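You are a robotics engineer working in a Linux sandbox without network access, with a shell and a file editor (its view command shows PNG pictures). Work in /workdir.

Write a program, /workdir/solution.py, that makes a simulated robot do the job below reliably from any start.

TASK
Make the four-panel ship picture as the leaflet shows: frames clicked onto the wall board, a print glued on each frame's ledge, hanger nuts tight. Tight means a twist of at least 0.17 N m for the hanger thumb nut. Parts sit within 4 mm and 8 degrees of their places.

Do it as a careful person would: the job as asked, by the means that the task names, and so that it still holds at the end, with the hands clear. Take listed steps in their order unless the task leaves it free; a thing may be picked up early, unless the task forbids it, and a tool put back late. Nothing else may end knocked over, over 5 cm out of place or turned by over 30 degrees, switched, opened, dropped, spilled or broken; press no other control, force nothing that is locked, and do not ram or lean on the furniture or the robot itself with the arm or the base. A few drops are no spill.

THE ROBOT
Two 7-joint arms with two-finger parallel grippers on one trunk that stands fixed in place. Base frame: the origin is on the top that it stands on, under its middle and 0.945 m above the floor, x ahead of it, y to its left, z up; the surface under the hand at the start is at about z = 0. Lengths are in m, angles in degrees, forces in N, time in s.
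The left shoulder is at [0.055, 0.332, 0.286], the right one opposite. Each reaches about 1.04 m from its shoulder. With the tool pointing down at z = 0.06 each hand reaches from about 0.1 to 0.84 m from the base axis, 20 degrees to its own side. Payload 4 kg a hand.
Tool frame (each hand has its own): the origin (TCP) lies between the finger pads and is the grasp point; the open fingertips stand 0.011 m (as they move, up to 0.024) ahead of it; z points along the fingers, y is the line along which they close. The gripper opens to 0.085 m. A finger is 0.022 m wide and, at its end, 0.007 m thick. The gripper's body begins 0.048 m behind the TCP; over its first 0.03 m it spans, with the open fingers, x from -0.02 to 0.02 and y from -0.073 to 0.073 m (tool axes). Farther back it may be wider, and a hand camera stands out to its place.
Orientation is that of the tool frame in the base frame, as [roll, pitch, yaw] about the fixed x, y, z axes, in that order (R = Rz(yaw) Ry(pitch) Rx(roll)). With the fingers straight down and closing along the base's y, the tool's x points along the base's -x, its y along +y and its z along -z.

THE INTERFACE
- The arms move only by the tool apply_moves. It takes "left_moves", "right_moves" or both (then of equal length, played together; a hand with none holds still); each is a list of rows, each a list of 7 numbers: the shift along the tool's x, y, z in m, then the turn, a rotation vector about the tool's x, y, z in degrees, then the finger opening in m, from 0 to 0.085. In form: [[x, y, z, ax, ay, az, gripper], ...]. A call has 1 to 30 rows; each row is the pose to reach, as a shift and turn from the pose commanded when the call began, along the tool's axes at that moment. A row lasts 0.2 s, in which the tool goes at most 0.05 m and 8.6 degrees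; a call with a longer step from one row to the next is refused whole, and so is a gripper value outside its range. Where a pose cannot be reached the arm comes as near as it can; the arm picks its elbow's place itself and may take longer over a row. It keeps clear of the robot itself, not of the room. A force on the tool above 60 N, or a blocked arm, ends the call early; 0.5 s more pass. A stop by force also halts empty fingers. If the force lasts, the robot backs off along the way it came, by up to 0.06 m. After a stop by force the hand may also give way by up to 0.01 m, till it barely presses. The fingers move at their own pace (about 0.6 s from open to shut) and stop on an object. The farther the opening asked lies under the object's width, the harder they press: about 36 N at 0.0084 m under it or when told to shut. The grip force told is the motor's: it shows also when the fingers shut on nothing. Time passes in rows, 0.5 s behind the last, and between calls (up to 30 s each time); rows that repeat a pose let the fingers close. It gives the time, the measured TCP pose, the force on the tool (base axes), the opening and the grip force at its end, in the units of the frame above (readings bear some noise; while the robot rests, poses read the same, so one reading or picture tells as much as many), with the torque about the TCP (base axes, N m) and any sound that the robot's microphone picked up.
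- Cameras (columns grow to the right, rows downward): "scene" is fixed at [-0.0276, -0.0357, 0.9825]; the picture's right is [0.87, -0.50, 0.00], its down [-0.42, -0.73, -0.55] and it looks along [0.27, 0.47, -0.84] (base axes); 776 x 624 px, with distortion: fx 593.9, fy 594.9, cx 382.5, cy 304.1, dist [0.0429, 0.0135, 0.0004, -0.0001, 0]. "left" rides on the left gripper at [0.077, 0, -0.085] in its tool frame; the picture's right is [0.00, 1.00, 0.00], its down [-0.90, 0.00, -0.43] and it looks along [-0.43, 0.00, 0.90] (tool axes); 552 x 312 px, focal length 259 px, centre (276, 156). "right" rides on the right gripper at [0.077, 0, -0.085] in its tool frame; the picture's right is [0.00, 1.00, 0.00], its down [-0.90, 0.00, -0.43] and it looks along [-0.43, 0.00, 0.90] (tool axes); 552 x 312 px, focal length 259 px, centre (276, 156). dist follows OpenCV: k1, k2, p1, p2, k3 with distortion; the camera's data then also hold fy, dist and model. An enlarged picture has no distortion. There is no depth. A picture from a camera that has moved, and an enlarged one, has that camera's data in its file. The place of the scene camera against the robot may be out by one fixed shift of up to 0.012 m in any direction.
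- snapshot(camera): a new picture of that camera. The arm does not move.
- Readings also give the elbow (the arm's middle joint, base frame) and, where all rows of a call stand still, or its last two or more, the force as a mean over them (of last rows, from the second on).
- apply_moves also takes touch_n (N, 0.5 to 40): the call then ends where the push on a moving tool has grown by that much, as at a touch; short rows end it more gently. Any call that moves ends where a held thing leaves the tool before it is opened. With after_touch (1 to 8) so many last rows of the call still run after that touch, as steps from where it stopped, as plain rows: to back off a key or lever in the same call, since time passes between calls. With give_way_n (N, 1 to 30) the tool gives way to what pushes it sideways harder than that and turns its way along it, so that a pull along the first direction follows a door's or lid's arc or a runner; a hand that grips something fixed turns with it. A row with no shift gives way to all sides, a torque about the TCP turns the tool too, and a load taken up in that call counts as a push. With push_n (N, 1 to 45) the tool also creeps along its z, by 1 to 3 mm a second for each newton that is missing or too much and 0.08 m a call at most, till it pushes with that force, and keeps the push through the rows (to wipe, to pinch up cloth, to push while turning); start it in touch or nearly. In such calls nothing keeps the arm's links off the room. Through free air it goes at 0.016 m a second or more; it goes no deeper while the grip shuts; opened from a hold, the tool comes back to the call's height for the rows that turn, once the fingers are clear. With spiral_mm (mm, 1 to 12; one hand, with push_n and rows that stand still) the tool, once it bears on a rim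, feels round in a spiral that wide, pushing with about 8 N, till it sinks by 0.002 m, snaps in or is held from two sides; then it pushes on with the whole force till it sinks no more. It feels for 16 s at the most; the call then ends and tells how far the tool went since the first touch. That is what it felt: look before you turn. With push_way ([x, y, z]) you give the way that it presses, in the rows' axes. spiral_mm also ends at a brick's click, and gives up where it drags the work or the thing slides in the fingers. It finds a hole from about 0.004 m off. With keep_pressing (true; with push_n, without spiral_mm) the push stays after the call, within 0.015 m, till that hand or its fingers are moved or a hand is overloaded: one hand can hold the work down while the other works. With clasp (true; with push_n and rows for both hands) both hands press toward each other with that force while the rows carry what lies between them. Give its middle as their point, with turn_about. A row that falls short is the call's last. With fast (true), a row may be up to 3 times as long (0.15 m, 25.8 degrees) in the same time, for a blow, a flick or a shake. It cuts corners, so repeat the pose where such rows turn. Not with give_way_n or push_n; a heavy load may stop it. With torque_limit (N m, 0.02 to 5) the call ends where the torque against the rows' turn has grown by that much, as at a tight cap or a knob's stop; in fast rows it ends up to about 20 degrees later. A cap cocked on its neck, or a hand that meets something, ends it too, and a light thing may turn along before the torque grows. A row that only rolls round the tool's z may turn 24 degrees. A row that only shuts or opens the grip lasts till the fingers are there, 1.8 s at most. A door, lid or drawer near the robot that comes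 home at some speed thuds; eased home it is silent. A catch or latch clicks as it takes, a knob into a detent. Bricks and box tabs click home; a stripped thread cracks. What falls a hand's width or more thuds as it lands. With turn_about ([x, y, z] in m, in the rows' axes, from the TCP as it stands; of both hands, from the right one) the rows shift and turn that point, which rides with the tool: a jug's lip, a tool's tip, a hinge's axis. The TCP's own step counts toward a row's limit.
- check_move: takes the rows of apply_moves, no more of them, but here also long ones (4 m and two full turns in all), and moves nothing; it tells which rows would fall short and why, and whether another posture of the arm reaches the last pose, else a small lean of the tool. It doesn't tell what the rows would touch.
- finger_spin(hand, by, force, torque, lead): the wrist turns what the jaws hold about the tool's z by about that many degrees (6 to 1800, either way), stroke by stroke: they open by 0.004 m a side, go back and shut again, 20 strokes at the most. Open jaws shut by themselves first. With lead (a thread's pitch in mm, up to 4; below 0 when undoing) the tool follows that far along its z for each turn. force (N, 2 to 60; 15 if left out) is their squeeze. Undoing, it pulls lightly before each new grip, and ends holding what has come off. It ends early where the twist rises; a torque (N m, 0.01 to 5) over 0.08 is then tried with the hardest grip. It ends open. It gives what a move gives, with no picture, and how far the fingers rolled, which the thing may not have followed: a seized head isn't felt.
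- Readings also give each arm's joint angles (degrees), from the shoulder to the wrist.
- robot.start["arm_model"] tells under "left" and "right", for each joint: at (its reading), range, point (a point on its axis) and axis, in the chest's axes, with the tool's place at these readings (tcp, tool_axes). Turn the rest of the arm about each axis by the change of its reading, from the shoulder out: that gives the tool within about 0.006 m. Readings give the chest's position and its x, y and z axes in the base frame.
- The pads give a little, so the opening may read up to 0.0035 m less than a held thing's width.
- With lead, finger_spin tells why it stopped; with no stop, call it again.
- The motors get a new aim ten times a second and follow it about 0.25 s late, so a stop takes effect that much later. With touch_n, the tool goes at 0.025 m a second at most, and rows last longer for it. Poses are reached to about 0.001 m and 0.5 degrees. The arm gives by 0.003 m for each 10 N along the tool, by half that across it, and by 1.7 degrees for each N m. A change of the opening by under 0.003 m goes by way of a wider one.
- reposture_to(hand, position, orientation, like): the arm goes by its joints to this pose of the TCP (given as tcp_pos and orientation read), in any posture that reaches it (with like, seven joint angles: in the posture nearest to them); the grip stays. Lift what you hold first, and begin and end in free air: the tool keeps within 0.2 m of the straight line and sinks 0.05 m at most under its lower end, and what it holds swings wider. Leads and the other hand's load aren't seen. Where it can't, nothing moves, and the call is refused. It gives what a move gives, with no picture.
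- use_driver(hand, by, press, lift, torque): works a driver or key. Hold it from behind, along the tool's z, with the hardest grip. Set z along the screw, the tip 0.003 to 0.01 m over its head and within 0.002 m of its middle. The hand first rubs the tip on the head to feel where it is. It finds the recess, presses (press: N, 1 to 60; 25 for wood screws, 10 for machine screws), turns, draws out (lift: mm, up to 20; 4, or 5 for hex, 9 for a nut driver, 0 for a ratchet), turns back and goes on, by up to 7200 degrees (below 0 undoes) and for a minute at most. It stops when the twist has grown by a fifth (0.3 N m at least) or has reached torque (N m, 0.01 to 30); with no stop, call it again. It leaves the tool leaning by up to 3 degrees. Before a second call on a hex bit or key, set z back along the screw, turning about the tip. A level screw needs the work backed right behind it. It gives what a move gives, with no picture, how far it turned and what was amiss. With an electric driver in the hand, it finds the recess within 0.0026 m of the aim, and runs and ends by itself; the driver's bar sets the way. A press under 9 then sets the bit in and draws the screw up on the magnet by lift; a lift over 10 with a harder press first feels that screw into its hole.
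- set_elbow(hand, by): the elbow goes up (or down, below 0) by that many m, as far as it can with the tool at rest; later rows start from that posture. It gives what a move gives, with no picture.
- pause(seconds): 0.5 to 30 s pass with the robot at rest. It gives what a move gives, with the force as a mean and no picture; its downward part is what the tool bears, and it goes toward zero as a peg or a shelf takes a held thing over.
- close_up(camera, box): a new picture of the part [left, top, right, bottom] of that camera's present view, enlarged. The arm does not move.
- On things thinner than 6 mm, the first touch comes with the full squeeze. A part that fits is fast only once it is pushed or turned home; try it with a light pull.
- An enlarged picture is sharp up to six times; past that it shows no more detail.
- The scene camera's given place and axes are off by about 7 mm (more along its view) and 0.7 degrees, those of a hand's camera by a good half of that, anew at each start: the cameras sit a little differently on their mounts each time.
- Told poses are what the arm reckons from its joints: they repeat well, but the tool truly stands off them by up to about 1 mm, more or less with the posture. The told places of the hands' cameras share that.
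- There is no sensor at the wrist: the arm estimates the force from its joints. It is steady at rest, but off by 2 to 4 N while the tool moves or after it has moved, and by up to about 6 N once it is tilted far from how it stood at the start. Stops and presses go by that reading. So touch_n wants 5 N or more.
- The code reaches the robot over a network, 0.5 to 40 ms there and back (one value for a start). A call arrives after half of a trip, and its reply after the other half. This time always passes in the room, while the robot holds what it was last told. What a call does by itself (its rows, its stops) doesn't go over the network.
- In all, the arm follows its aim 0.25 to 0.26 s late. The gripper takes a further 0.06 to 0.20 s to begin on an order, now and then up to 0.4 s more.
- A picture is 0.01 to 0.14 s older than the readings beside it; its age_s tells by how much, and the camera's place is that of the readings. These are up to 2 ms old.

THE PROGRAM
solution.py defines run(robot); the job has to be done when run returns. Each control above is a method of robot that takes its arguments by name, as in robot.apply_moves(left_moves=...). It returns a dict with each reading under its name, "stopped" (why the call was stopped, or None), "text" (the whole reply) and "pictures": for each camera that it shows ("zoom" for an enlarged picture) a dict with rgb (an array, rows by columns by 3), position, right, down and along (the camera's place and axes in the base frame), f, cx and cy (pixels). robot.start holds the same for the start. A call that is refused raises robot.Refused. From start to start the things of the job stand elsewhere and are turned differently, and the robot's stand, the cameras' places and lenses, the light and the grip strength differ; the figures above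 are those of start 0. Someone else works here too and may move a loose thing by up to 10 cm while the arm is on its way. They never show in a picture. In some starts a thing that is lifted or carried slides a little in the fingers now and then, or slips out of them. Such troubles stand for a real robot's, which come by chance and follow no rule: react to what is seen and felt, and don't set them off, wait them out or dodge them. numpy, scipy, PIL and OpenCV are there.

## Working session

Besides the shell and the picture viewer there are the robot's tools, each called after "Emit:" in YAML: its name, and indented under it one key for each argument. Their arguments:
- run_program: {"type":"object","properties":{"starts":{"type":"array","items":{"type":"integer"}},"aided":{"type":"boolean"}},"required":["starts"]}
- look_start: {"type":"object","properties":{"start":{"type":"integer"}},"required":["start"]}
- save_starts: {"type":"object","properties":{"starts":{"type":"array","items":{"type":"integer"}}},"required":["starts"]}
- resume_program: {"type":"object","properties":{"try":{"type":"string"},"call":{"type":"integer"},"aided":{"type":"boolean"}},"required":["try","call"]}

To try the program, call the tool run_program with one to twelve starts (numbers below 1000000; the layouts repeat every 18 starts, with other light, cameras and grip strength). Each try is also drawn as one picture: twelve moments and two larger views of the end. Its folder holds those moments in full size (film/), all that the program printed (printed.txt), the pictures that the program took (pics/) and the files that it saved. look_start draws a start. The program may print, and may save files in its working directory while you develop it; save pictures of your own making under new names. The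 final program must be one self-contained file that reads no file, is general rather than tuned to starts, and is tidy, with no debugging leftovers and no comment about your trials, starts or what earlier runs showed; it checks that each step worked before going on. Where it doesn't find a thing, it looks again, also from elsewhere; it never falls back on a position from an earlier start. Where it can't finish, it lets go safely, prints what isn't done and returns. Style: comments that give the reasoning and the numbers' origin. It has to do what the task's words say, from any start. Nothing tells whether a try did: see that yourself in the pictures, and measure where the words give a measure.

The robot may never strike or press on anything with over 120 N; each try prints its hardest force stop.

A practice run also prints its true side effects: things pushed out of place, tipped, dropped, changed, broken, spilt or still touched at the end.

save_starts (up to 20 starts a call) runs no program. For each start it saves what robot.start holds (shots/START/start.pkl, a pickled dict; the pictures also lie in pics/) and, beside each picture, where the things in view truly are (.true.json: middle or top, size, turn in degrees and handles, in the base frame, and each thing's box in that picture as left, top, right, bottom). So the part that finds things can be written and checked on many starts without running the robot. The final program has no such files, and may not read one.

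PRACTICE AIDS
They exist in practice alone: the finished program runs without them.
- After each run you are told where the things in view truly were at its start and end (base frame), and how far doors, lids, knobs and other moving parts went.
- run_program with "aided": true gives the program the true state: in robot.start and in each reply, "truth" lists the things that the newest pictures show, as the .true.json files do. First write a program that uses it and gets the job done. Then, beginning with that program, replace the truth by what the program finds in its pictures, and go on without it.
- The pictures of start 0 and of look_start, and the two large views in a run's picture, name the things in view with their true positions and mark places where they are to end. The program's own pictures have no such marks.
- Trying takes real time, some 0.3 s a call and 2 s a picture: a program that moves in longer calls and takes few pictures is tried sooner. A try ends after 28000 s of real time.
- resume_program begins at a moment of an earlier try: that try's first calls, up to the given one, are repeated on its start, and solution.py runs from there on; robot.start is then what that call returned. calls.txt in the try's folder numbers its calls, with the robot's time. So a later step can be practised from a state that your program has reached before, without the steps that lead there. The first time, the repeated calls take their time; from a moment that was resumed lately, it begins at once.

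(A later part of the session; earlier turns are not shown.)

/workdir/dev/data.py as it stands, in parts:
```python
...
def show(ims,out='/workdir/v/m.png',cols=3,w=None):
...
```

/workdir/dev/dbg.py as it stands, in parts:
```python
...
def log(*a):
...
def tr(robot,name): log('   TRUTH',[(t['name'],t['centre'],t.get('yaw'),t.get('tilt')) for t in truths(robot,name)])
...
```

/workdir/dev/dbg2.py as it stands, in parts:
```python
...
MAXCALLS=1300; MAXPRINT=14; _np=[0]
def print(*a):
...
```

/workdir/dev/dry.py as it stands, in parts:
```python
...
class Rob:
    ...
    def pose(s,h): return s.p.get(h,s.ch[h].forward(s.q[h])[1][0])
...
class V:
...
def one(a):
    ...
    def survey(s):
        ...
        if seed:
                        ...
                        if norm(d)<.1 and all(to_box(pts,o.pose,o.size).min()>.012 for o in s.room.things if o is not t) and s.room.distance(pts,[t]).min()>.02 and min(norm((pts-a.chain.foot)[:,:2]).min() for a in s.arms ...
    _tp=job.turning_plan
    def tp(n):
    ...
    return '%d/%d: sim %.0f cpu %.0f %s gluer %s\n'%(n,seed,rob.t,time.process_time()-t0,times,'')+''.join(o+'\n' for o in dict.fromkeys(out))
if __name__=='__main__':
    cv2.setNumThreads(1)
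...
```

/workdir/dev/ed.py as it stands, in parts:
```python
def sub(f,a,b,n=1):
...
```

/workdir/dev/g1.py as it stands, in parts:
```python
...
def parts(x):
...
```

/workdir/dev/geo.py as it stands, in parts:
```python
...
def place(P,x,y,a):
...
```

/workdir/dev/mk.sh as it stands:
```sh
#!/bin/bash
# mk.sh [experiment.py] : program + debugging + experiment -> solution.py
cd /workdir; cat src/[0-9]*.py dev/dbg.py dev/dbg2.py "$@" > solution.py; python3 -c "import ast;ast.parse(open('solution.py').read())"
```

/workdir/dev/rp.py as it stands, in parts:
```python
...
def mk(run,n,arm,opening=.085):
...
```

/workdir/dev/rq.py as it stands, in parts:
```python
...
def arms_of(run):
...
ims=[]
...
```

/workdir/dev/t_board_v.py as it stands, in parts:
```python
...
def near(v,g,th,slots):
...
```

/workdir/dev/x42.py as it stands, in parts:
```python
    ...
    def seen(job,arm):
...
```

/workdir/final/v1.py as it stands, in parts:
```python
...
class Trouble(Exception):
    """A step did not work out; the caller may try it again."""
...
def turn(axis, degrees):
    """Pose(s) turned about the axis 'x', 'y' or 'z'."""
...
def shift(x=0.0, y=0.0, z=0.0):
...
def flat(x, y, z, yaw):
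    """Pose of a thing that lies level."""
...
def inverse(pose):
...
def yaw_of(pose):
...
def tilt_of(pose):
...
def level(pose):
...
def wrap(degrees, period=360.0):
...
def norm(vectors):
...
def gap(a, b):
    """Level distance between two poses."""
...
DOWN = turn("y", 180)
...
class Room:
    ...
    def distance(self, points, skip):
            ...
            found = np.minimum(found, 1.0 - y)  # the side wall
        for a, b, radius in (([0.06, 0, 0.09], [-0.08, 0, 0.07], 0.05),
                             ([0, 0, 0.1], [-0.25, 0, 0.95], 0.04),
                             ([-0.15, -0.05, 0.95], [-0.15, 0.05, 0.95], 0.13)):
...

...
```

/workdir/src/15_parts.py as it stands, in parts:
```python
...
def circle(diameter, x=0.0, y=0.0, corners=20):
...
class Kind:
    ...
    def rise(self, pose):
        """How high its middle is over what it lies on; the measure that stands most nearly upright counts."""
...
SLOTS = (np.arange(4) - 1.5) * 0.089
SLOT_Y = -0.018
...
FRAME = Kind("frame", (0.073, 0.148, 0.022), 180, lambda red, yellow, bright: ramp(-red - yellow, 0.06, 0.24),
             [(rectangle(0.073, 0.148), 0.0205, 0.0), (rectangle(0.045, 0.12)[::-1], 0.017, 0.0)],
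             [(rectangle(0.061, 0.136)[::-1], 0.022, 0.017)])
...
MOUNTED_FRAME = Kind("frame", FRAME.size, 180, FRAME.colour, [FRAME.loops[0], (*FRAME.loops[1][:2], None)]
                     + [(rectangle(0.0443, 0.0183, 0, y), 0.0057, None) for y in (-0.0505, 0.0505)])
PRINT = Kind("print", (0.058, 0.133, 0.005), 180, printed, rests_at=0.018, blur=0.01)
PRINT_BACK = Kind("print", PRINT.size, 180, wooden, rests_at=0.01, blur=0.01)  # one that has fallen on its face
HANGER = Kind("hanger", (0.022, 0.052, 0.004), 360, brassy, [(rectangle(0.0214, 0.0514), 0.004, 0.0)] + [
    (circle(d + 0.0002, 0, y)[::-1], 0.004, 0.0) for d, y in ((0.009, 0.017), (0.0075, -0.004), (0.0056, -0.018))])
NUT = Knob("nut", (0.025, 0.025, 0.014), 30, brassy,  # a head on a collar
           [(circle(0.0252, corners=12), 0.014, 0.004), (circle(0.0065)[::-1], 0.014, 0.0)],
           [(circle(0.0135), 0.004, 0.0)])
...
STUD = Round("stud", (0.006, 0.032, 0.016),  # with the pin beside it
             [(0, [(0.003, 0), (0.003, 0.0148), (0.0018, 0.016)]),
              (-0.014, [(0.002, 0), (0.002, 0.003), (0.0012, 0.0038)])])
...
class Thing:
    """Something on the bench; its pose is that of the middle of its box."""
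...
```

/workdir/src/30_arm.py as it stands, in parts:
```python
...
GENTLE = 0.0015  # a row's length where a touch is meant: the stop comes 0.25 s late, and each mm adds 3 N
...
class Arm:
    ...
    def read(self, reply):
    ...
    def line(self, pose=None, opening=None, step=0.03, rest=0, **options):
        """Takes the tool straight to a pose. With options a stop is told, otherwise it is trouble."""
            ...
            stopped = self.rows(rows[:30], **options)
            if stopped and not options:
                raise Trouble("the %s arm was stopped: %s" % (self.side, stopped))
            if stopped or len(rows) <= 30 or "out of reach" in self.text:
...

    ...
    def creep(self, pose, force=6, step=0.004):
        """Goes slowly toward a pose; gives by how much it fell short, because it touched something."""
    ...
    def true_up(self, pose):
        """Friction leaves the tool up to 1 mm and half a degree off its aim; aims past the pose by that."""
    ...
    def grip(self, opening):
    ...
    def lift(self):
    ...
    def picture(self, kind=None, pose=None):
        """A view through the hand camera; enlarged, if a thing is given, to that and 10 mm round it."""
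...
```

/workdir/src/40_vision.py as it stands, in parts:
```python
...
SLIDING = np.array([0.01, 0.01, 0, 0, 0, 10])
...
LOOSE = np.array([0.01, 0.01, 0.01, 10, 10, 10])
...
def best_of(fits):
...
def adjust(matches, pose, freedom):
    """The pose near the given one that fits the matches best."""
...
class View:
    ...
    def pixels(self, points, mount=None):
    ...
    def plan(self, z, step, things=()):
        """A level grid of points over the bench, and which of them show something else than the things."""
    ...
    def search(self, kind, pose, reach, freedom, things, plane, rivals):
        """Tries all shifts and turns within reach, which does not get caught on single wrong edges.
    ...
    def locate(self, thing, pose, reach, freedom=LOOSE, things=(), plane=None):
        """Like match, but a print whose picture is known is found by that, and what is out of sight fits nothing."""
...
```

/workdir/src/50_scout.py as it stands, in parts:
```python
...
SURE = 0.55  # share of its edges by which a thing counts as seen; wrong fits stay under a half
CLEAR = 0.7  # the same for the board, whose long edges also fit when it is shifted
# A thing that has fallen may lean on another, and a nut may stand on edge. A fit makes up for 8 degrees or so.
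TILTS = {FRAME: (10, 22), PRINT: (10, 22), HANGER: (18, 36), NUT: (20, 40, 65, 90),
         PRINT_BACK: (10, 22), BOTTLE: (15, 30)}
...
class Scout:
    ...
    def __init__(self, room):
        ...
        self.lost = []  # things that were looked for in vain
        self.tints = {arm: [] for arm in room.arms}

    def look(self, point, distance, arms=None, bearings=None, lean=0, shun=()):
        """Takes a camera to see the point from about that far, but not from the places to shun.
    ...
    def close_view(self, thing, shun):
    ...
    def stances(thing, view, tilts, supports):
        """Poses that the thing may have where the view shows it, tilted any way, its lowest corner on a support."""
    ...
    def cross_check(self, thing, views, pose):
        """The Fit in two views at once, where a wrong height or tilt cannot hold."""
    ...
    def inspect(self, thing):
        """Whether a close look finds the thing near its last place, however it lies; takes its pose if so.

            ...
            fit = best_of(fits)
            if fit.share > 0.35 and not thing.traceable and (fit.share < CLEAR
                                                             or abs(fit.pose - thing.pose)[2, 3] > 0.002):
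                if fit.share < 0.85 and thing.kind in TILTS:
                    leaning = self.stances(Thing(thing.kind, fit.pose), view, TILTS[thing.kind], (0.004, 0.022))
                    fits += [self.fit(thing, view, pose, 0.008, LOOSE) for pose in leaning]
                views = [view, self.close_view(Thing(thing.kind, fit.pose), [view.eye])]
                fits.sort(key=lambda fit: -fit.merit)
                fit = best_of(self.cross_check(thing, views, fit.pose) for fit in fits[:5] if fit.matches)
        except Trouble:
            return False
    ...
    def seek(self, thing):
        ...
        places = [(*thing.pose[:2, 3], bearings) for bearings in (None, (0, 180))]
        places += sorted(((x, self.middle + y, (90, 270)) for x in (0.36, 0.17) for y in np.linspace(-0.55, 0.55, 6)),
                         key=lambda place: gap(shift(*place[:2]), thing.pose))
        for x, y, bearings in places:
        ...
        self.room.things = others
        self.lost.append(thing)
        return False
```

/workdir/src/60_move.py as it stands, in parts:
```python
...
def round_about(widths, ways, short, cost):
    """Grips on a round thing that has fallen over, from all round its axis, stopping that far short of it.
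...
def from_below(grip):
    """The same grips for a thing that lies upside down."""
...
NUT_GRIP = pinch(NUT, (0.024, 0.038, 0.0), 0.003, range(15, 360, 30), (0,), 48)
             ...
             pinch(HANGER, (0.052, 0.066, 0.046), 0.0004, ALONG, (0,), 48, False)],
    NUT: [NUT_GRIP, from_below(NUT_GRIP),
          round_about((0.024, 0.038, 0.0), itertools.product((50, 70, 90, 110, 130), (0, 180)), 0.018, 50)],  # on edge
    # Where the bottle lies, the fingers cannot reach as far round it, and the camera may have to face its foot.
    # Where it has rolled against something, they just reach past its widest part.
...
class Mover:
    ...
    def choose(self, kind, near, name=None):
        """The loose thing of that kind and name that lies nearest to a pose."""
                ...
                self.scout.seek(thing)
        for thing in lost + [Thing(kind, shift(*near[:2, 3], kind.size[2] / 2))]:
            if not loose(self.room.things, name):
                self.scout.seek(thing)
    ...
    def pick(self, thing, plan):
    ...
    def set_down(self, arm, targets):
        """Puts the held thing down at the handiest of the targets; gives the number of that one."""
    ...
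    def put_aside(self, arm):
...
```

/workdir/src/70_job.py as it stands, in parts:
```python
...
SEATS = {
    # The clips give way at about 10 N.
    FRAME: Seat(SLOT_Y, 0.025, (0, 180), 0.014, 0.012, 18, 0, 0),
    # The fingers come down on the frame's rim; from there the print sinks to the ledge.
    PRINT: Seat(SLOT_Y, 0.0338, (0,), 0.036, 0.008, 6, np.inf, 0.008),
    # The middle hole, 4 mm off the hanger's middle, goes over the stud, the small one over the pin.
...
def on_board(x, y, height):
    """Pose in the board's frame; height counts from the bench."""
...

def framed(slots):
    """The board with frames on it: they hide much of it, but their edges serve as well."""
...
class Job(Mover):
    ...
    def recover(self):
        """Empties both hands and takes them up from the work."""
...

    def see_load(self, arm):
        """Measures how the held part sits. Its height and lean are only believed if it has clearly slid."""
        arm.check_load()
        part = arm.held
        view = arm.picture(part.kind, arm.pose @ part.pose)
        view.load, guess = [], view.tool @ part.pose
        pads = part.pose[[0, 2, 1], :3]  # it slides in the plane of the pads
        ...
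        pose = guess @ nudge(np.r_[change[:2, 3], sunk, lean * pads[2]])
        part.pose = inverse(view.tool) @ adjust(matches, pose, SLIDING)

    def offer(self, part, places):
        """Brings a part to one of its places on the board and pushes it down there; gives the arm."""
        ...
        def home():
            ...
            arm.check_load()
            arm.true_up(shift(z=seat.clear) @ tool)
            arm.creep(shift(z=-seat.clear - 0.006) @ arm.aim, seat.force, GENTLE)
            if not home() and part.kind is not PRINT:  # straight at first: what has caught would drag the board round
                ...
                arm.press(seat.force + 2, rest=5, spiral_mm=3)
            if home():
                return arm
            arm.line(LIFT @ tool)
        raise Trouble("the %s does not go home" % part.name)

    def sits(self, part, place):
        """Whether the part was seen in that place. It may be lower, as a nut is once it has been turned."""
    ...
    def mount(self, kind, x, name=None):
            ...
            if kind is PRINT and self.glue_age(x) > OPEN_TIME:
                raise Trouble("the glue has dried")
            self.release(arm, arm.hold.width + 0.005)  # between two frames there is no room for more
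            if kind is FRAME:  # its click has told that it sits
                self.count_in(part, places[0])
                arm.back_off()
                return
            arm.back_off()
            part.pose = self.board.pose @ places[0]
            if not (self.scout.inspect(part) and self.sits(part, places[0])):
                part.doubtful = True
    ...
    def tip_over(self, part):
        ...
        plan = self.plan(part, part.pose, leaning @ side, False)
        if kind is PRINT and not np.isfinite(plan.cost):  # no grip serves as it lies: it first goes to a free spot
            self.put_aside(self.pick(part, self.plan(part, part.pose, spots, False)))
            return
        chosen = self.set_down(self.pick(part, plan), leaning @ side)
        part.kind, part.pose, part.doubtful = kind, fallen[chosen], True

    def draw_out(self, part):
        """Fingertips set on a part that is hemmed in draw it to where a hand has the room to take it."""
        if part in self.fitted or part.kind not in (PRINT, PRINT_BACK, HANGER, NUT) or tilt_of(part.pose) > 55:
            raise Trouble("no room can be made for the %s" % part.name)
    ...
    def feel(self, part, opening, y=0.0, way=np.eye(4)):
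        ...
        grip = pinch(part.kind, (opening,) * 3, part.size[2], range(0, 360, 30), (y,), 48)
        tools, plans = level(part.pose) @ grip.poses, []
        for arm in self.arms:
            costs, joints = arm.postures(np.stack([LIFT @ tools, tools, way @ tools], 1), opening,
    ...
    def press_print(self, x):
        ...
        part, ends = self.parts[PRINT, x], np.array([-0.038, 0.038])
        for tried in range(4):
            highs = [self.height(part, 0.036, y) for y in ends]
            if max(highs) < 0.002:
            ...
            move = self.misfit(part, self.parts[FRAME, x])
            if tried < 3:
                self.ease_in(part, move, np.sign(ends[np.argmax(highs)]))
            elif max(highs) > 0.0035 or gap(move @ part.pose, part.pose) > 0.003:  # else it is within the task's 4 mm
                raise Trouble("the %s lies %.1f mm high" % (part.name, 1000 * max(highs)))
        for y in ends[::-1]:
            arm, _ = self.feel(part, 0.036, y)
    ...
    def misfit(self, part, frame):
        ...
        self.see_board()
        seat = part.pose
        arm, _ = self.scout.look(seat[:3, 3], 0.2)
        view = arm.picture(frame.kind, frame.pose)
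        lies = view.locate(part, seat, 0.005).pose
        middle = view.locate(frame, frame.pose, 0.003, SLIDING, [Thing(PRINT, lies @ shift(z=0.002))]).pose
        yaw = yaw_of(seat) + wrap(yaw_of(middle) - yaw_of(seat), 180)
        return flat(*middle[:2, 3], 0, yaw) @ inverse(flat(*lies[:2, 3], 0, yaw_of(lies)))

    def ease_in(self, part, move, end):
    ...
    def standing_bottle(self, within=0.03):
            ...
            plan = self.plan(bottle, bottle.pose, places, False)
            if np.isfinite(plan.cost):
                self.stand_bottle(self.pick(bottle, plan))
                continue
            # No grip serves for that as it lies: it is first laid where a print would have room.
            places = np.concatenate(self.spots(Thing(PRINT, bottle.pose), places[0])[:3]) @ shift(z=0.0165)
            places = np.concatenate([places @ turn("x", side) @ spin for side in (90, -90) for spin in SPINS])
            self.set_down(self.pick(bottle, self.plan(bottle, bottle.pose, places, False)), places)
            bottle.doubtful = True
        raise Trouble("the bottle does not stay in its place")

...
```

View /workdir/v/m.png

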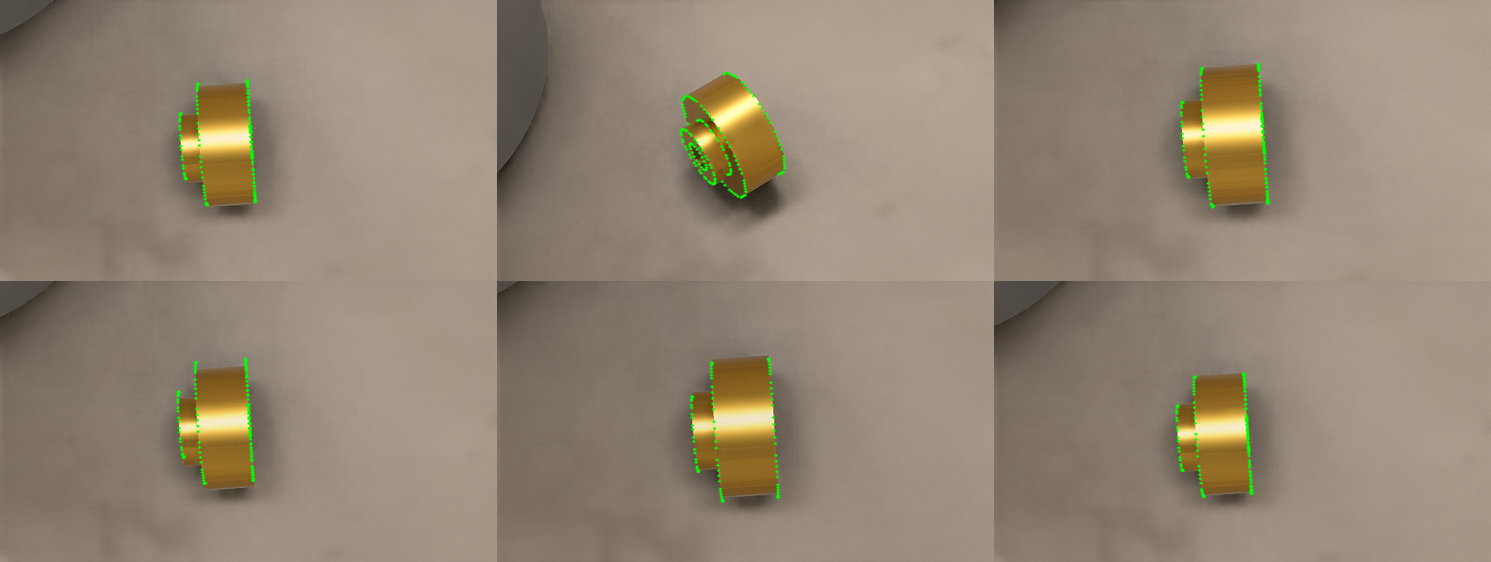

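```bash
cd /workdir; python3 - <<'E'
import glob,re
for f in sorted(glob.glob('runs/04[12]*/log.txt')):
    L=open(f).read().split('\n'); step=''; out=[]; prev=None
    for l in L:
        if l.startswith('STEP'): step=l
        m=re.search(r' p=\[([^\]]*)\]',l)
        if m:
            z=float(m.group(1).split(',')[2])
            if 'put on nut' in step and re.search(r'1[23]r\[',l) and 'touch_n' in l and prev-z>3 and prev<75: out.append(round(prev-z-12,1))
            prev=z
    if out: print(f[5:18],out)
E
cat > dev/reach.py <<'E'
import sys; sys.argv=['','[]']
src=open('/workdir/dev/dry.py').read().split("if __name__")[0].replace("    _tp=job.turning_plan","    survey(job); return job\n    _tp=job.turning_plan")
exec(src)
job=one((2,0)); job.room.things=[t for t in job.room.things if t.kind not in(FRAME,PRINT)]
nut=min((t for t in job.room.things if t.kind is NUT),key=lambda t:t.pose[0,3]); print(nut.pose[:3,3])
for p in ((.069,.067),(.05,.085),(.1,.04),(.1,0),(.03,.12)):
  row=[]
  for b in (184,229,274,319,4,94):
    nut.pose=shift(*p,.012)@turn('z',b)@turn('x',90)@turn('z',15); t0=time.time()
    spots=np.concatenate(job.spots(nut,nut.pose)[:6]); end=shift(0,*-nut.size[1:]/2); T=turn('z',range(0,360,30)); pl=(spots[:,None]@T).reshape(-1,1,4,4)
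    le=lambda a:(pl@end@turn('x',a)@inverse(end)@T).reshape(-1,4,4)
    row.append('%.0f/%.0f(%.0fs)'%(job.plan(nut,nut.pose,le(25),False).cost,job.plan(nut,nut.pose,le(90),False).cost,time.time()-t0))
  nut.pose=shift(*p,.007); print(p,row,'level %.0f'%job.plan(nut,nut.pose,[nut.pose]).cost)
E
OMP_NUM_THREADS=1 timeout 200 python3 dev/reach.py
```

```text
041_start176/ [-0.4, -1.5]
041_start187/ [-8.7, 0.0]
041_start193/ [0.2, -5.3]
041_start197/ [-0.1, -0.1]
041_start55/l [0.2, 0.6]
041_start57/l [-6.2]
041_start72/l [-6.2]
042_start199/ [-0.1, -3.7]
042_start204/ [-0.2, 0.1]
042_start205/ [-0.2, 0.3]
042_start208/ [-0.9, -0.7]
042_start209/ [0.1, 0.5]
042_start210/ [0.1, -0.4]
042_start212/ [-0.8, 0.1]
042_start213/ [0.0, -0.1]
042_start214/ [0.3, 0.3]
[0.141 0.035 0.007]
(0.069, 0.067) ['inf/inf(1s)', 'inf/inf(1s)', 'inf/inf(1s)', 'inf/inf(1s)', 'inf/inf(1s)', 'inf/inf(1s)'] level inf
(0.05, 0.085) ['inf/inf(1s)', 'inf/inf(1s)', 'inf/inf(1s)', 'inf/inf(1s)', 'inf/inf(1s)', 'inf/inf(1s)'] level 24
(0.1, 0.04) ['inf/inf(1s)', 'inf/inf(1s)', 'inf/inf(1s)', 'inf/inf(1s)', 'inf/inf(1s)', 'inf/inf(1s)'] level inf
(0.1, 0) ['inf/inf(1s)', 'inf/inf(1s)', 'inf/inf(1s)', 'inf/inf(1s)', 'inf/inf(1s)', 'inf/inf(1s)'] level inf
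(0.03, 0.12) ['inf/inf(1s)', 'inf/inf(1s)', 'inf/83(1s)', 'inf/78(1s)', 'inf/inf(1s)', '81/83(2s)'] level 14
```

```bash
cd /workdir; awk '/STEP 17/,/STEP 18/' runs/041_start57/log.txt | grep -v "~match\|close_up" | tail -14 | cut -c1-200; sed -n '/^LINK_RADII\|^FOOT_RADIUS\|^def hand_balls/,/^$/p' src/20_kin.py | head -50; python3 - <<'E'
import sys; sys.argv=['']
exec(open('/workdir/dev/rq.py').read().split("ims=[]")[0])
run='046_start218'; A,th=arms_of(run); ims=[]
fs=sorted(glob.glob('/workdir/runs/%s/pics/*_[lr]*.png'%run),key=lambda f:int(os.path.basename(f).split('_')[0]))[2:120]; seen=[]
for f in fs:
    n=int(os.path.basename(f).split('_')[0]); v=mk(run,n,A['left' if 'left' in f else 'right'],.02); u=v.pixels(np.array([.02,0,.08]))
    if 40<u[0]<510 and 30<u[1]<200 and all(norm(v.eye-e)>.12 for e in seen) and len(ims)<4:
        seen.append(v.eye); im=cv2.resize(v.rgb,None,fx=4,fy=4,interpolation=cv2.INTER_CUBIC).clip(0,255).astype('uint8')
        for c in ([.06,0,.09],[-.01,0,.08],[-.08,0,.07]):
            p=(v.pixels(np.array(c))+.5)*4; cv2.circle(im,tuple(np.int32(p)),int(4*.05*v.focal/norm(v.eye-c)),(0,255,0),1)
        x,y=np.int32(u*4); im=np.pad(im,((400,400),(400,400),(0,0))); ims.append(im[y+400-250:y+650,x+400-350:x+750]); print(n,v.eye)
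show(ims,cols=2)
E
```

```text
    ~see_load nut n=73 share=0.76/0.48 d=[1.4, 0.1, -3.2] r=[-0.3, -0.2, -0.5] | vs truth [-0.6, -0.2, -3.8] yaw -0.6 tilt 0/180
    ~see_load nut n=73 share=0.76/0.48 d=[1.4, 0.0, -3.2] r=[-0.7, -0.3, -0.6] | vs truth [-0.7, -0.2, -3.8] yaw -0.7 tilt 1/180
    ~see_load nut n=73 share=0.75/0.47 d=[-0.0, -0.1, 0.1] r=[-0.2, 0.0, -0.1] | vs truth [-0.7, -0.3, -3.7] yaw -0.8 tilt 1/180
  #192 l t=483 apply_ 12r[-0.5, 1.3, 47.9, 0.1, -0.0, -1.2, 0.0] {'touch_n': 6} p=[410.1, 619.9, 63.0] f=[0.6, -1.4, 2.0] w=24.8 gf=39.1 tz=0.06 q=[-38, 38, 3, 104, -3, 39, -123] 
    ~true_up ([0.1, -0.2, -0.3], [-0.1, -0.1, 0.1]) -> ([0.1, -0.2, -0.3], [-0.1, -0.1, 0.1])
  #193 l t=485 apply_ 13r[0.0, 0.0, 18.0, -0.0, -0.0, -0.0, 0.0] {'touch_n': 6} p=[410.3, 620.4, 57.2] f=[0.9, -2.0, 2.3] w=24.8 gf=38.7 tz=-0.07 q=[-38, 38, 4, 104, -4, 38, -123] ["stopped in row 8 (
  #194 l t=487 apply_ 6r[0.0, 0.0, -0.0, 0.0, -0.0, 0.0, 0.0] {'push_n': 8, 'push_way': [0.0017453283658983088, -1.2246063538223773e-16, 0.9999984769132876]} p=[410.4, 620.4, 57.2] f=[0.4, -2.5, 6.3] 
  #195 l t=495 apply_ 6r[0.0, 0.0, 0.0, -0.0, 0.0, 0.0, 0.0] {'push_n': 8, 'push_way': [0.0017453283658983088, -0.0034906460986588493, 0.9999923845803572], 'spiral_mm': 3} p=[405.4, 620.2, 45.3] f=[1.
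  #196 l t=496 apply_ 1r[0.0, -0.0, 0.0, -0.0, 0.0, -0.0, 29.0]  p=[405.3, 620.2, 45.2] f=[1.7, -1.2, 2.5] w=28.8 gf=0.1 tz=0.03 q=[-38, 39, 4, 106, -5, 35, -121] 
  #197 l t=497 apply_ 3r[-0.0, -0.0, -80.0, -0.0, 0.0, -0.0, 29.0]  p=[404.7, 620.3, 125.7] f=[-0.5, -1.0, -0.3] w=28.8 gf=0.2 tz=-0.08 q=[-37, 31, 6, 102, -5, 47, -121] 
  #198 l t=499 repost dq=2  p=[434.2, 574.2, 128.5] f=[1.3, 0.0, 0.9] w=28.8 gf=0.0 tz=0.17 q=[-21, 32, 2, 102, 19, 50, -110] 
  #200 l t=502 repost dq=1  p=[403.8, 621.3, 133.0] f=[-0.8, -0.1, 0.6] w=28.8 gf=0.1 tz=0.03 q=[-51, 29, -1, 105, -20, 44, -86] 
    ~inspect nut from [409, 619, 31] True | vs truth [0.0, -0.1, -4.0] yaw 0.1 tilt 0/180
STEP 18 tighten nut 1 call 201 t 0
FOOT_RADIUS = 0.048
LINK_RADII = [0.052, 0.046, 0.046, 0.048, 0.055, 0.068, 0.055, 0.044, 0.042, 0.042, 0.05, 0.056]
HAND_BALLS = np.array([
    [0, 0, -0.26, 0.044], [0, 0, -0.21, 0.042], [0, 0, -0.16, 0.042], [0, 0, -0.12, 0.043],
    [0, 0, -0.085, 0.039], [0.052, 0.026, -0.155, 0.026], [0.052, -0.026, -0.155, 0.026],
    [0.05, 0, -0.11, 0.02], [0.083, 0, -0.096, 0.024]])
BODY_BALLS = len(LINK_RADII) + len(HAND_BALLS)  # all further ones are fingers or what they hold
NO_LOAD = np.empty((0, 4))

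def hand_balls(opening, load=NO_LOAD):
    half, tip = opening / 2, tip_ahead(opening)
    finger = [[0, 0.03 + 0.55 * half, -0.055, 0.022], [0, half + 0.012, tip - 0.048, 0.017],
              [0, half + 0.004, tip - 0.024, 0.011]]
    finger += [[x, half + 0.0035, tip - 0.004, 0.004] for x in (-0.007, 0, 0.007)]
    return np.vstack([HAND_BALLS, finger, np.multiply(finger, [1, -1, 1, 1]), load])

16 [0.2671 0.0642 0.504 ]
872 [ 0.1671 -0.046   0.5043]
876 [ 0.3569 -0.0459  0.5041]
```

View /workdir/v/m.png

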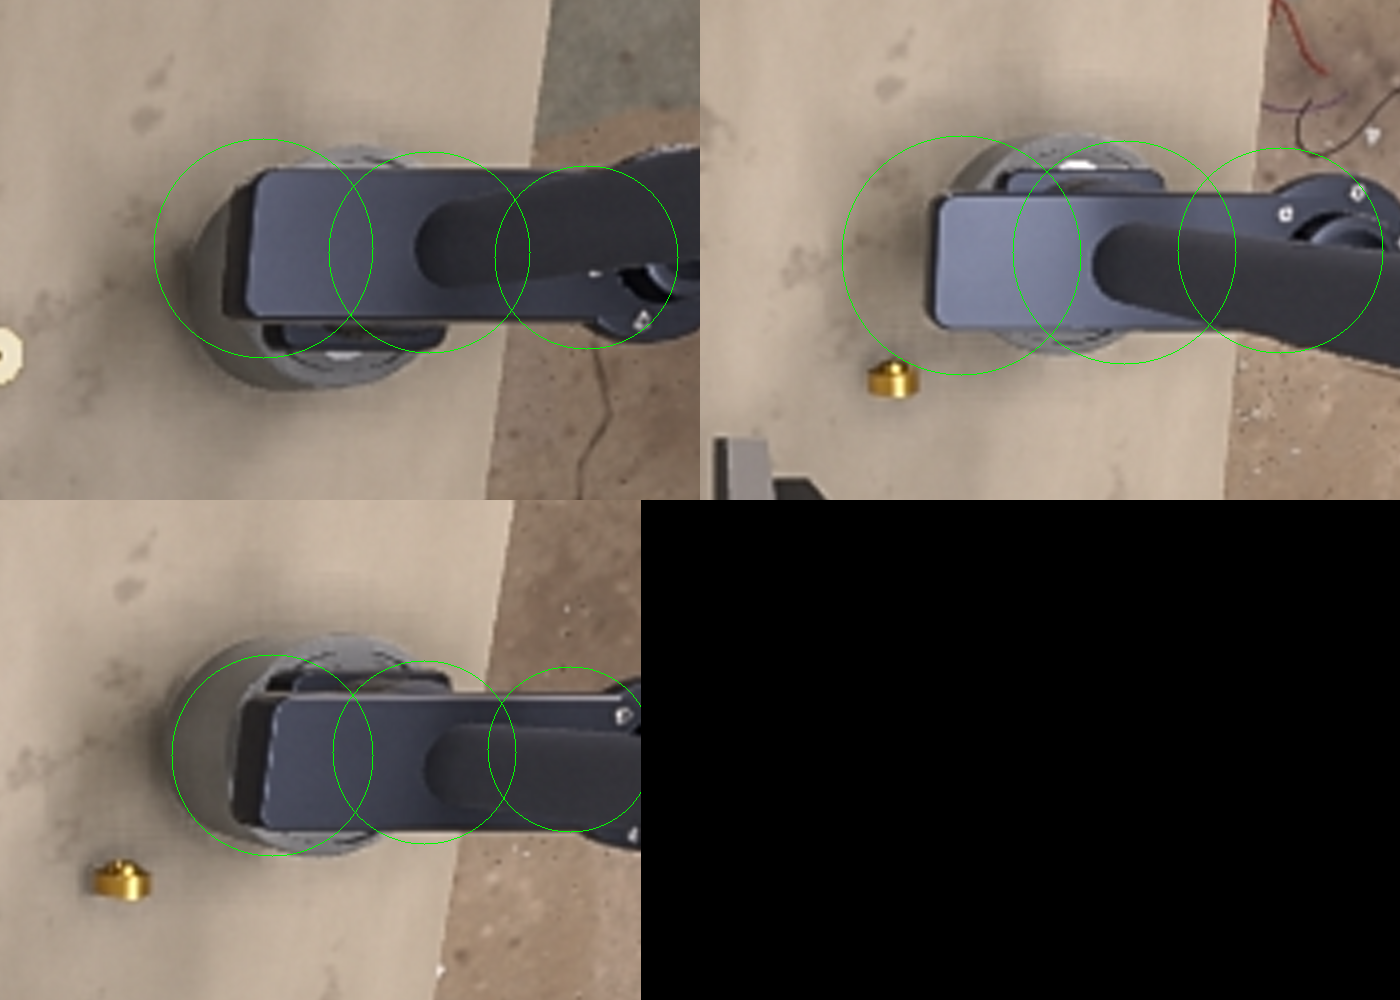

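```bash
cd /workdir; cat > dev/mast.py <<'E'
import sys; sys.argv=['']
exec(open('/workdir/dev/rq.py').read().split("ims=[]")[0])
run='046_start218'; A,th=arms_of(run); V=[mk(run,n,A['left'],.02) for n in (16,872,876)]
def px(v,x,y,k):
    u=np.int32(v.pixels(np.array([.02,0,.08]))*4); return (np.array([x-700*(k%2),y-500*(k//2)])+u-[350,250]+.5)/4-.5
def tri(pts):
    r=least_squares(lambda p:np.concatenate([V[k].pixels(p)-px(V[k],*q,k) for k,q in enumerate(pts)]),[.05,0,.1]); return np.round(r.x,3),np.abs(r.fun).max().round(1)
print('front corner a',tri([(258,170),(938,197),(274,700)])); print('front corner b',tri([(245,317),(935,325),(262,829)]))
print('pole front',tri([(415,245),(1092,265),(425,768)])); print('screw',tri([(640,320),(1357,327),(634,833)]))
ims=[]
for v in V:
    im=cv2.resize(v.rgb,None,fx=4,fy=4,interpolation=cv2.INTER_CUBIC).clip(0,255).astype('uint8'); a=np.radians(np.arange(0,360,5))
    for z,col in((0,(0,255,0)),(.07,(255,0,0))):
        for p in v.pixels(np.c_[.055*np.cos(a),.055*np.sin(a),z+0*a]): cv2.circle(im,tuple(np.int32((p+.5)*4)),1,col,-1)
    x,y=np.int32(v.pixels(np.array([.02,0,.08]))*4); ims.append(np.pad(im,((400,400),(400,400),(0,0)))[y+200:y+600,x+150:x+650])
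show(ims,cols=3)
E
python3 dev/mast.py; python3 - <<'E'
import glob,re
for f in sorted(glob.glob('/workdir/runs/04[012]*/log.txt')):
    L=open(f).read().split('\n'); step=''; out=[]; prev=None; z0=None
    for l in L:
        if l.startswith('STEP'): step=l
        m=re.search(r' p=\[([^\]]*)\]',l)
        if m:
            z=float(m.group(1).split(',')[2])
            if 'put on nut' in step and re.search(r'1[23]r\[',l) and 'touch_n' in l and prev<75: z0=prev-12
            if 'put on nut' in step and 'push_n' in l and z0: out.append(round(z-z0,1))
            prev=z
    if out: print(f[14:26],out)
E
```

```text
front corner a (array([ 0.074, -0.024,  0.108]), np.float64(0.5))
front corner b (array([0.073, 0.027, 0.107]), np.float64(0.7))
pole front (array([0.015, 0.002, 0.11 ]), np.float64(0.4))
screw (array([-0.106,  0.03 ,  0.077]), np.float64(3.4))
040_start158 [0.3]
040_start161 [-0.5]
040_start163 [0.0]
040_start178 [0.0, 4.4, -1.4]
041_start187 [8.7, 2.3]
041_start193 [5.2, -0.8]
041_start57/ [6.2, -5.7]
041_start72/ [5.9, -6.1]
042_start199 [-0.6]
```

View /workdir/v/m.png

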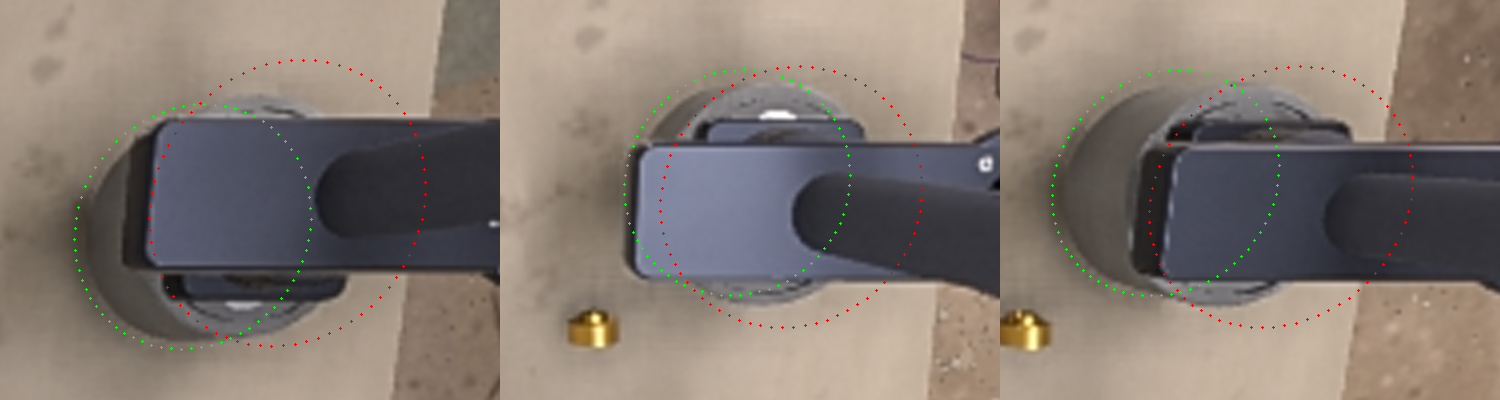

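```bash
cd /workdir; cp -r src src_bak_046; cat dev/ed.py; python3 - <<'E'
exec(open('/workdir/dev/ed.py').read())
sub('20','''(([0.06, 0, 0.09], [-0.08, 0, 0.07], 0.05),
''','''(([0, 0, 0], [0, 0, 0.06], 0.051),  # the mast's foot, its plate, its pole and its head
                             ([0.06, 0, 0.096], [-0.1, 0, 0.09], 0.037),
''')
sub('30','''            if stopped and not options:
''','''            if stopped and self.held is None and "left the tool" in stopped:  # told of what they only pressed on
                continue
            if stopped and not options:
''')
sub('50','''            if fit.share > 0.35 and not thing.traceable and (fit.share < CLEAR
                                                             or abs(fit.pose - thing.pose)[2, 3] > 0.002):
                if fit.share < 0.85 and thing.kind in TILTS:
                    leaning = self.stances(Thing(thing.kind, fit.pose), view, TILTS[thing.kind], (0.004, 0.022))
                    fits += [self.fit(thing, view, pose, 0.008, LOOSE) for pose in leaning]
                views = [view, self.close_view(Thing(thing.kind, fit.pose), [view.eye])]
                fits.sort(key=lambda fit: -fit.merit)
                fit = best_of(self.cross_check(thing, views, fit.pose) for fit in fits[:5] if fit.matches)
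''','''            if not thing.traceable and (fit.share < CLEAR or abs(fit.pose - thing.pose)[2, 3] > 0.002):
                if fit.share < 0.85 and thing.kind in TILTS:
                    rough = Thing(thing.kind, fit.pose if fit.share > HINTED else thing.pose)
                    fits += [self.fit(thing, view, pose, 0.008, LOOSE)
                             for pose in self.stances(rough, view, TILTS[thing.kind], (0.004, 0.022))]
                fits.sort(key=lambda fit: -fit.merit)
                if fit.share < HINTED and fits[0].share < SURE:
                    return False
                views = [view, self.close_view(Thing(thing.kind, fits[0].pose), [view.eye])]
                fit = best_of(self.cross_check(thing, views, fit.pose) for fit in fits[:5] if fit.matches)
''')
sub('50','''CLEAR = 0.7 ''','''HINTED = 0.35  # the share that a level fit has of a thing that leans a little
CLEAR = 0.7 ''')
sub('50','''        places += sorted(((x, self.middle + y, (90, 270)) for x in (0.36, 0.17) for y in np.linspace(-0.55, 0.55, 6)),
''','''        along = self.middle + np.linspace(-0.55, 0.55, 6) + (0, 0.07, -0.07)[self.misses % 3]
        places += sorted(((x, y, (90, 270)) for x in (0.36, 0.17) for y in along),
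''')
sub('50','''        self.lost.append(thing)
''','''        self.lost.append(thing)
        self.misses += 1
''')
sub('50','''        self.tints =''','''        self.misses = 0  # how often that was: the next search looks from other places
        self.tints =''')
sub('60','''        for thing in lost + [Thing(kind, shift(*near[:2, 3], kind.size[2] / 2))]:
''','''        for thing in lost or [Thing(kind, shift(*near[:2, 3], kind.size[2] / 2))]:
''')
sub('60','''    NUT: [NUT_GRIP, from_below(NUT_GRIP),
          round_about((0.024, 0.038, 0.0), itertools.product((50, 70, 90, 110, 130), (0, 180)), 0.018, 50)],  # on edge
''','''    # A nut on edge is taken by its rim, or else by its faces.
    NUT: [NUT_GRIP, from_below(NUT_GRIP),
          round_about((0.024, 0.038, 0.0), itertools.product((50, 70, 90, 110, 130), (0, 180)), 0.018, 50),
          round_about((0.014, 0.03, 0.0), ((90, 90), (90, 270)), 0.018, 60)],
''')
sub('70','''def framed(slots):''','''def into(frame, lies):
    """The level move that takes a print from where it lies to the middle of a frame."""
    yaw = yaw_of(lies) + wrap(yaw_of(frame) - yaw_of(lies), 180)
    return flat(*frame[:2, 3], 0, yaw) @ inverse(flat(*lies[:2, 3], 0, yaw_of(lies)))


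def framed(slots):''')
sub('70','''        """Measures how the held part sits. Its height and lean are only believed if it has clearly slid."""
''','''        """Measures how the held part sits; gives the view. Height and lean are only believed if it has clearly slid."""
''')
sub('70','''        part.pose = inverse(view.tool) @ adjust(matches, pose, SLIDING)
''','''        part.pose = inverse(view.tool) @ adjust(matches, pose, SLIDING)
        return view
''')
sub('70','''        view = arm.picture(part.kind, arm.pose @ part.pose)
''','''        view = arm.picture() if whole else arm.picture(part.kind, arm.pose @ part.pose)
''')
sub('70','def see_load(self, arm):','def see_load(self, arm, whole=False):')
sub('70','''            arm.true_up(shift(z=seat.clear) @ tool)
''','''            if part.kind is not PRINT:
                arm.true_up(shift(z=seat.clear) @ tool)
''')
sub('70','''            if home():
                return arm
''','''            if home():
                if part.kind is PRINT:
                    self.centre(arm, tool, board @ on_board(place[0, 3], SLOT_Y, SEATS[FRAME].height))
                return arm
''')
sub('70','''    def sits(self, part, place):''','''    def centre(self, arm, tool, frame):
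        """Sets the fingers down on the frame's rim anew till their print is over the middle of its opening.

        The glue holds at once, and the arm's friction alone can use up the print's 1.5 mm of room.
        Here one picture shows both print and frame, so the camera's own error drops out.
        """
        part = arm.held
        for _ in range(4):
            view = self.see_load(arm, True)
            held = view.tool @ part.pose
            seen = Thing(PRINT, view.locate(part, held, 0.001).pose)
            error = seen.pose @ inverse(held)
            _, pose, share, _ = view.locate(Thing(MOUNTED_FRAME, frame), error @ frame, 0.002, SLIDING, [seen])
            move = into(inverse(error) @ pose if share > SURE else frame, held)
            if gap(move @ held, held) + PRINT.radius * abs(np.radians(yaw_of(move))) < 0.0007:
                break
            tool = move @ tool
            arm.line(shift(z=0.006) @ tool)
            arm.creep(shift(z=-0.006) @ tool, 6, GENTLE)

    def sits(self, part, place):''')
sub('70','''                raise Trouble("the glue has dried")
''','''                raise Trouble("the glue has dried")
            # Upside down, a nut looks much the same; but with no collar under it, it sinks 4 mm lower.
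            if kind is NUT and (arm.pose @ part.pose)[2, 3] < SEATS[NUT].height - 0.003:
                arm.lift()
                self.put_aside(arm)
                part.pose = part.pose @ DOWN
                self.tip_over(part)
                raise Trouble("the nut was upside down")
''')
sub('70','''        if kind is PRINT and not np.isfinite(plan.cost):  # no grip serves as it lies: it first goes to a free spot
            self.put_aside(self.pick(part, self.plan(part, part.pose, spots, False)))
            return
        chosen = self.set_down(self.pick(part, plan), leaning @ side)
        part.kind, part.pose, part.doubtful = kind, fallen[chosen], True
''','''        if np.isfinite(plan.cost):
            chosen = self.set_down(self.pick(part, plan), leaning @ side)
            part.kind, part.pose = kind, fallen[chosen]
        else:  # no grip serves for that where it is: it first goes to a free spot, as it lies
            raised = shift(z=kind.rise(part.pose) - part.size[2] / 2)
            places = places[:, 0] @ raised @ inverse(level(part.pose)) @ part.pose
            self.set_down(self.pick(part, self.plan(part, part.pose, places, False)), places)
        part.doubtful = True
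''')
sub('70','''        for tried in range(4):
            highs =''','''        for tried in range(3):
            highs =''')
sub('70','''            if tried < 3:
                self.ease_in(part, move, np.sign(ends[np.argmax(highs)]))
            elif max(highs) > 0.0035 or gap(move @ part.pose, part.pose) > 0.003:  # else it is within the task's 4 mm
                raise Trouble("the %s lies %.1f mm high" % (part.name, 1000 * max(highs)))
''','''            if tried < 2:
                self.ease_in(part, move, np.sign(ends[np.argmax(highs)]))
                continue
            off = np.hypot(gap(move @ part.pose, part.pose), np.mean(highs))
            if off > 0.004:  # what the task allows
                raise Trouble("the %s lies %.1f mm off its place" % (part.name, 1000 * off))
            print("The %s has stuck with one end raised, %.1f mm off its place." % (part.name, 1000 * off))
''')
sub('70','''        yaw = yaw_of(seat) + wrap(yaw_of(middle) - yaw_of(seat), 180)
        return flat(*middle[:2, 3], 0, yaw) @ inverse(flat(*lies[:2, 3], 0, yaw_of(lies)))
''','''        return into(middle, lies)
''')
sub('70','''        seat = part.pose
        arm, _ = self.scout.look(seat[:3, 3], 0.2)
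        view = arm.picture(frame.kind, frame.pose)
        lies = view.locate(part, seat, 0.005).pose
''','''        arm, _ = self.scout.look(part.pose[:3, 3], 0.2)
        view = arm.picture(frame.kind, frame.pose)
        lies = view.locate(part, part.pose, 0.005).pose
''')
E
sed -i 's/job.plan(nut,nut.pose,le(90),False)/job.plan(nut,nut.pose,pl[:,0]@shift(z=.0055)@inverse(level(nut.pose))@nut.pose,False)/' dev/reach.py; OMP_NUM_THREADS=1 timeout 200 python3 dev/reach.py; awk 'length>120' src/*.py
```

```text
def sub(f,a,b,n=1):
    import glob
    f=glob.glob('/workdir/src/%s*.py'%f)[0] if f.isdigit() else f
    s=open(f).read(); assert a in s,(f,a); open(f,'w').write(s.replace(a,b,n))
def cut(f,a,z,b):
    "replace from a up to (not including) z"
    import glob
    f=glob.glob('/workdir/src/%s*.py'%f)[0] if f.isdigit() else f
    s=open(f).read(); i=s.index(a); j=s.index(z,i+len(a)) if z else len(s); open(f,'w').write(s[:i]+b+s[j:])
[0.141 0.035 0.007]
(0.069, 0.067) ['inf/98(1s)', 'inf/inf(1s)', 'inf/inf(1s)', 'inf/inf(1s)', 'inf/98(1s)', 'inf/inf(1s)'] level 29
(0.05, 0.085) ['inf/90(1s)', 'inf/inf(1s)', 'inf/inf(1s)', 'inf/inf(1s)', 'inf/90(1s)', 'inf/inf(1s)'] level 16
(0.1, 0.04) ['inf/inf(1s)', 'inf/inf(1s)', 'inf/inf(1s)', 'inf/inf(1s)', 'inf/inf(1s)', 'inf/inf(1s)'] level 35
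(0.1, 0) ['inf/inf(1s)', 'inf/inf(1s)', 'inf/inf(1s)', 'inf/inf(1s)', 'inf/inf(1s)', 'inf/inf(1s)'] level inf
(0.03, 0.12) ['inf/88(2s)', 'inf/inf(1s)', 'inf/78(1s)', 'inf/72(2s)', 'inf/88(2s)', '76/78(2s)'] level 13
```

```bash
cd /workdir; python3 - <<'E'
exec(open('/workdir/dev/ed.py').read())
sub('70','''part.kind not in (PRINT, PRINT_BACK, HANGER, NUT) or tilt_of(part.pose) > 55:''','''part.kind not in (PRINT, PRINT_BACK, HANGER, NUT):''')
sub('70','''        tools, plans = level(part.pose) @ grip.poses, []
''','''        tools, plans = flat(*part.pose[:2, 3], part.top - part.size[2] / 2, yaw_of(part.pose)) @ grip.poses, []
''')
sub('70','''        """Measures how the held part sits; gives the view. Height and lean are only believed if it has clearly slid."""
''','''        """Measures how the held part sits; gives the view. Height and lean only count if it has clearly slid."""
''')
E
cat > dev/x47.py <<'E'

_cwd=os.getcwd(); _S=int(_cwd.split('start')[-1]) if 'start' in _cwd else -1
_into=into
def into(frame,lies):
    m=_into(frame,lies); log('    ~INTO',sys._getframe(1).f_code.co_name,np.round((inverse(level(lies))@m@level(lies))[:2,3]*1e3,2),round(yaw_of(m),2)); return m
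def flip(job,p,lean,falls,at=None,bs=range(0,360,30)):
    sp=job.spots(Thing(HANGER,p.pose),job.board.pose)[0][0] if at is None else shift(*at); h=lambda a: .0125*np.sin(np.radians(a))+.007*abs(np.cos(np.radians(a)))
    T,F=(np.array([shift(*sp[:2,3],h(l))@turn('z',a)@turn('x',l)@turn('z',r) for a in bs for r in range(0,360,30)]) for l in(lean,falls))
    p.pose=F[job.set_down(job.pick(p,job.plan(p,p.pose,T,False)),T)]; job.scout.close_view(p,[]); tr(job.arms[0].robot,'thumb')
    log('    ~EXPERIMENT flipped',lean); q=p.pose; job.scout.inspect(p)
if _S in(57,74):
    MAXPRINT=12; SKIP=set(range(1,13))|{14,17,18}; MAXCALLS=460
    def HOOK(job,i):
        if i==15:
            p=job.choose(NUT,job.board.pose)
            for t in list(job.room.things):
                if t.kind is NUT and t is not p: t.name='nut'; t.kind=STUD
            try:
                flip(job,p,84,90)
                if _S==74: flip(job,p,90,90,(.069,.067),(4,184))
                for lean in(150,140,130)*(_S==57):
                    try: flip(job,p,lean,180); break
                    except OutOfReach: log('    ~EXPERIMENT no plan',lean)
            except Exception as e: log('    ~EXPERIMENT failed',e); job.recover()
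            p.pose=flat(*p.pose[:2,3],.007,0); p.doubtful=True
else:
    SKIP=set(range(13,19)); Job.glue_age=lambda s,x:0; MAXCALLS=460
    def _pp(self,x): [self.height(self.parts[PRINT,x],.036,y) for y in(-.038,.038)]
    Job.press_print=_pp
    _bbm=Job.board_by_mark
    def _b(self,arm,kind,x):
        p=_bbm(self,arm,kind,x)
        if kind is PRINT and _S in(217,222,227):
            e=np.random.default_rng(_S+list(SLOTS).index(x)).uniform(-1,1,3)*[.0012,.0018,.8]
            log('    ~EXPERIMENT offset',e); c=shift(x,SLOT_Y); p=p@c@flat(e[0],e[1],0,e[2])@inverse(c)
        return p
    Job.board_by_mark=_b
E
sed -n '/^def print/,/^KINDS/p' dev/dbg2.py >/dev/null; dev/mk.sh dev/x47.py; awk 'length>120' src/*.py
```

```text
(no output)
```

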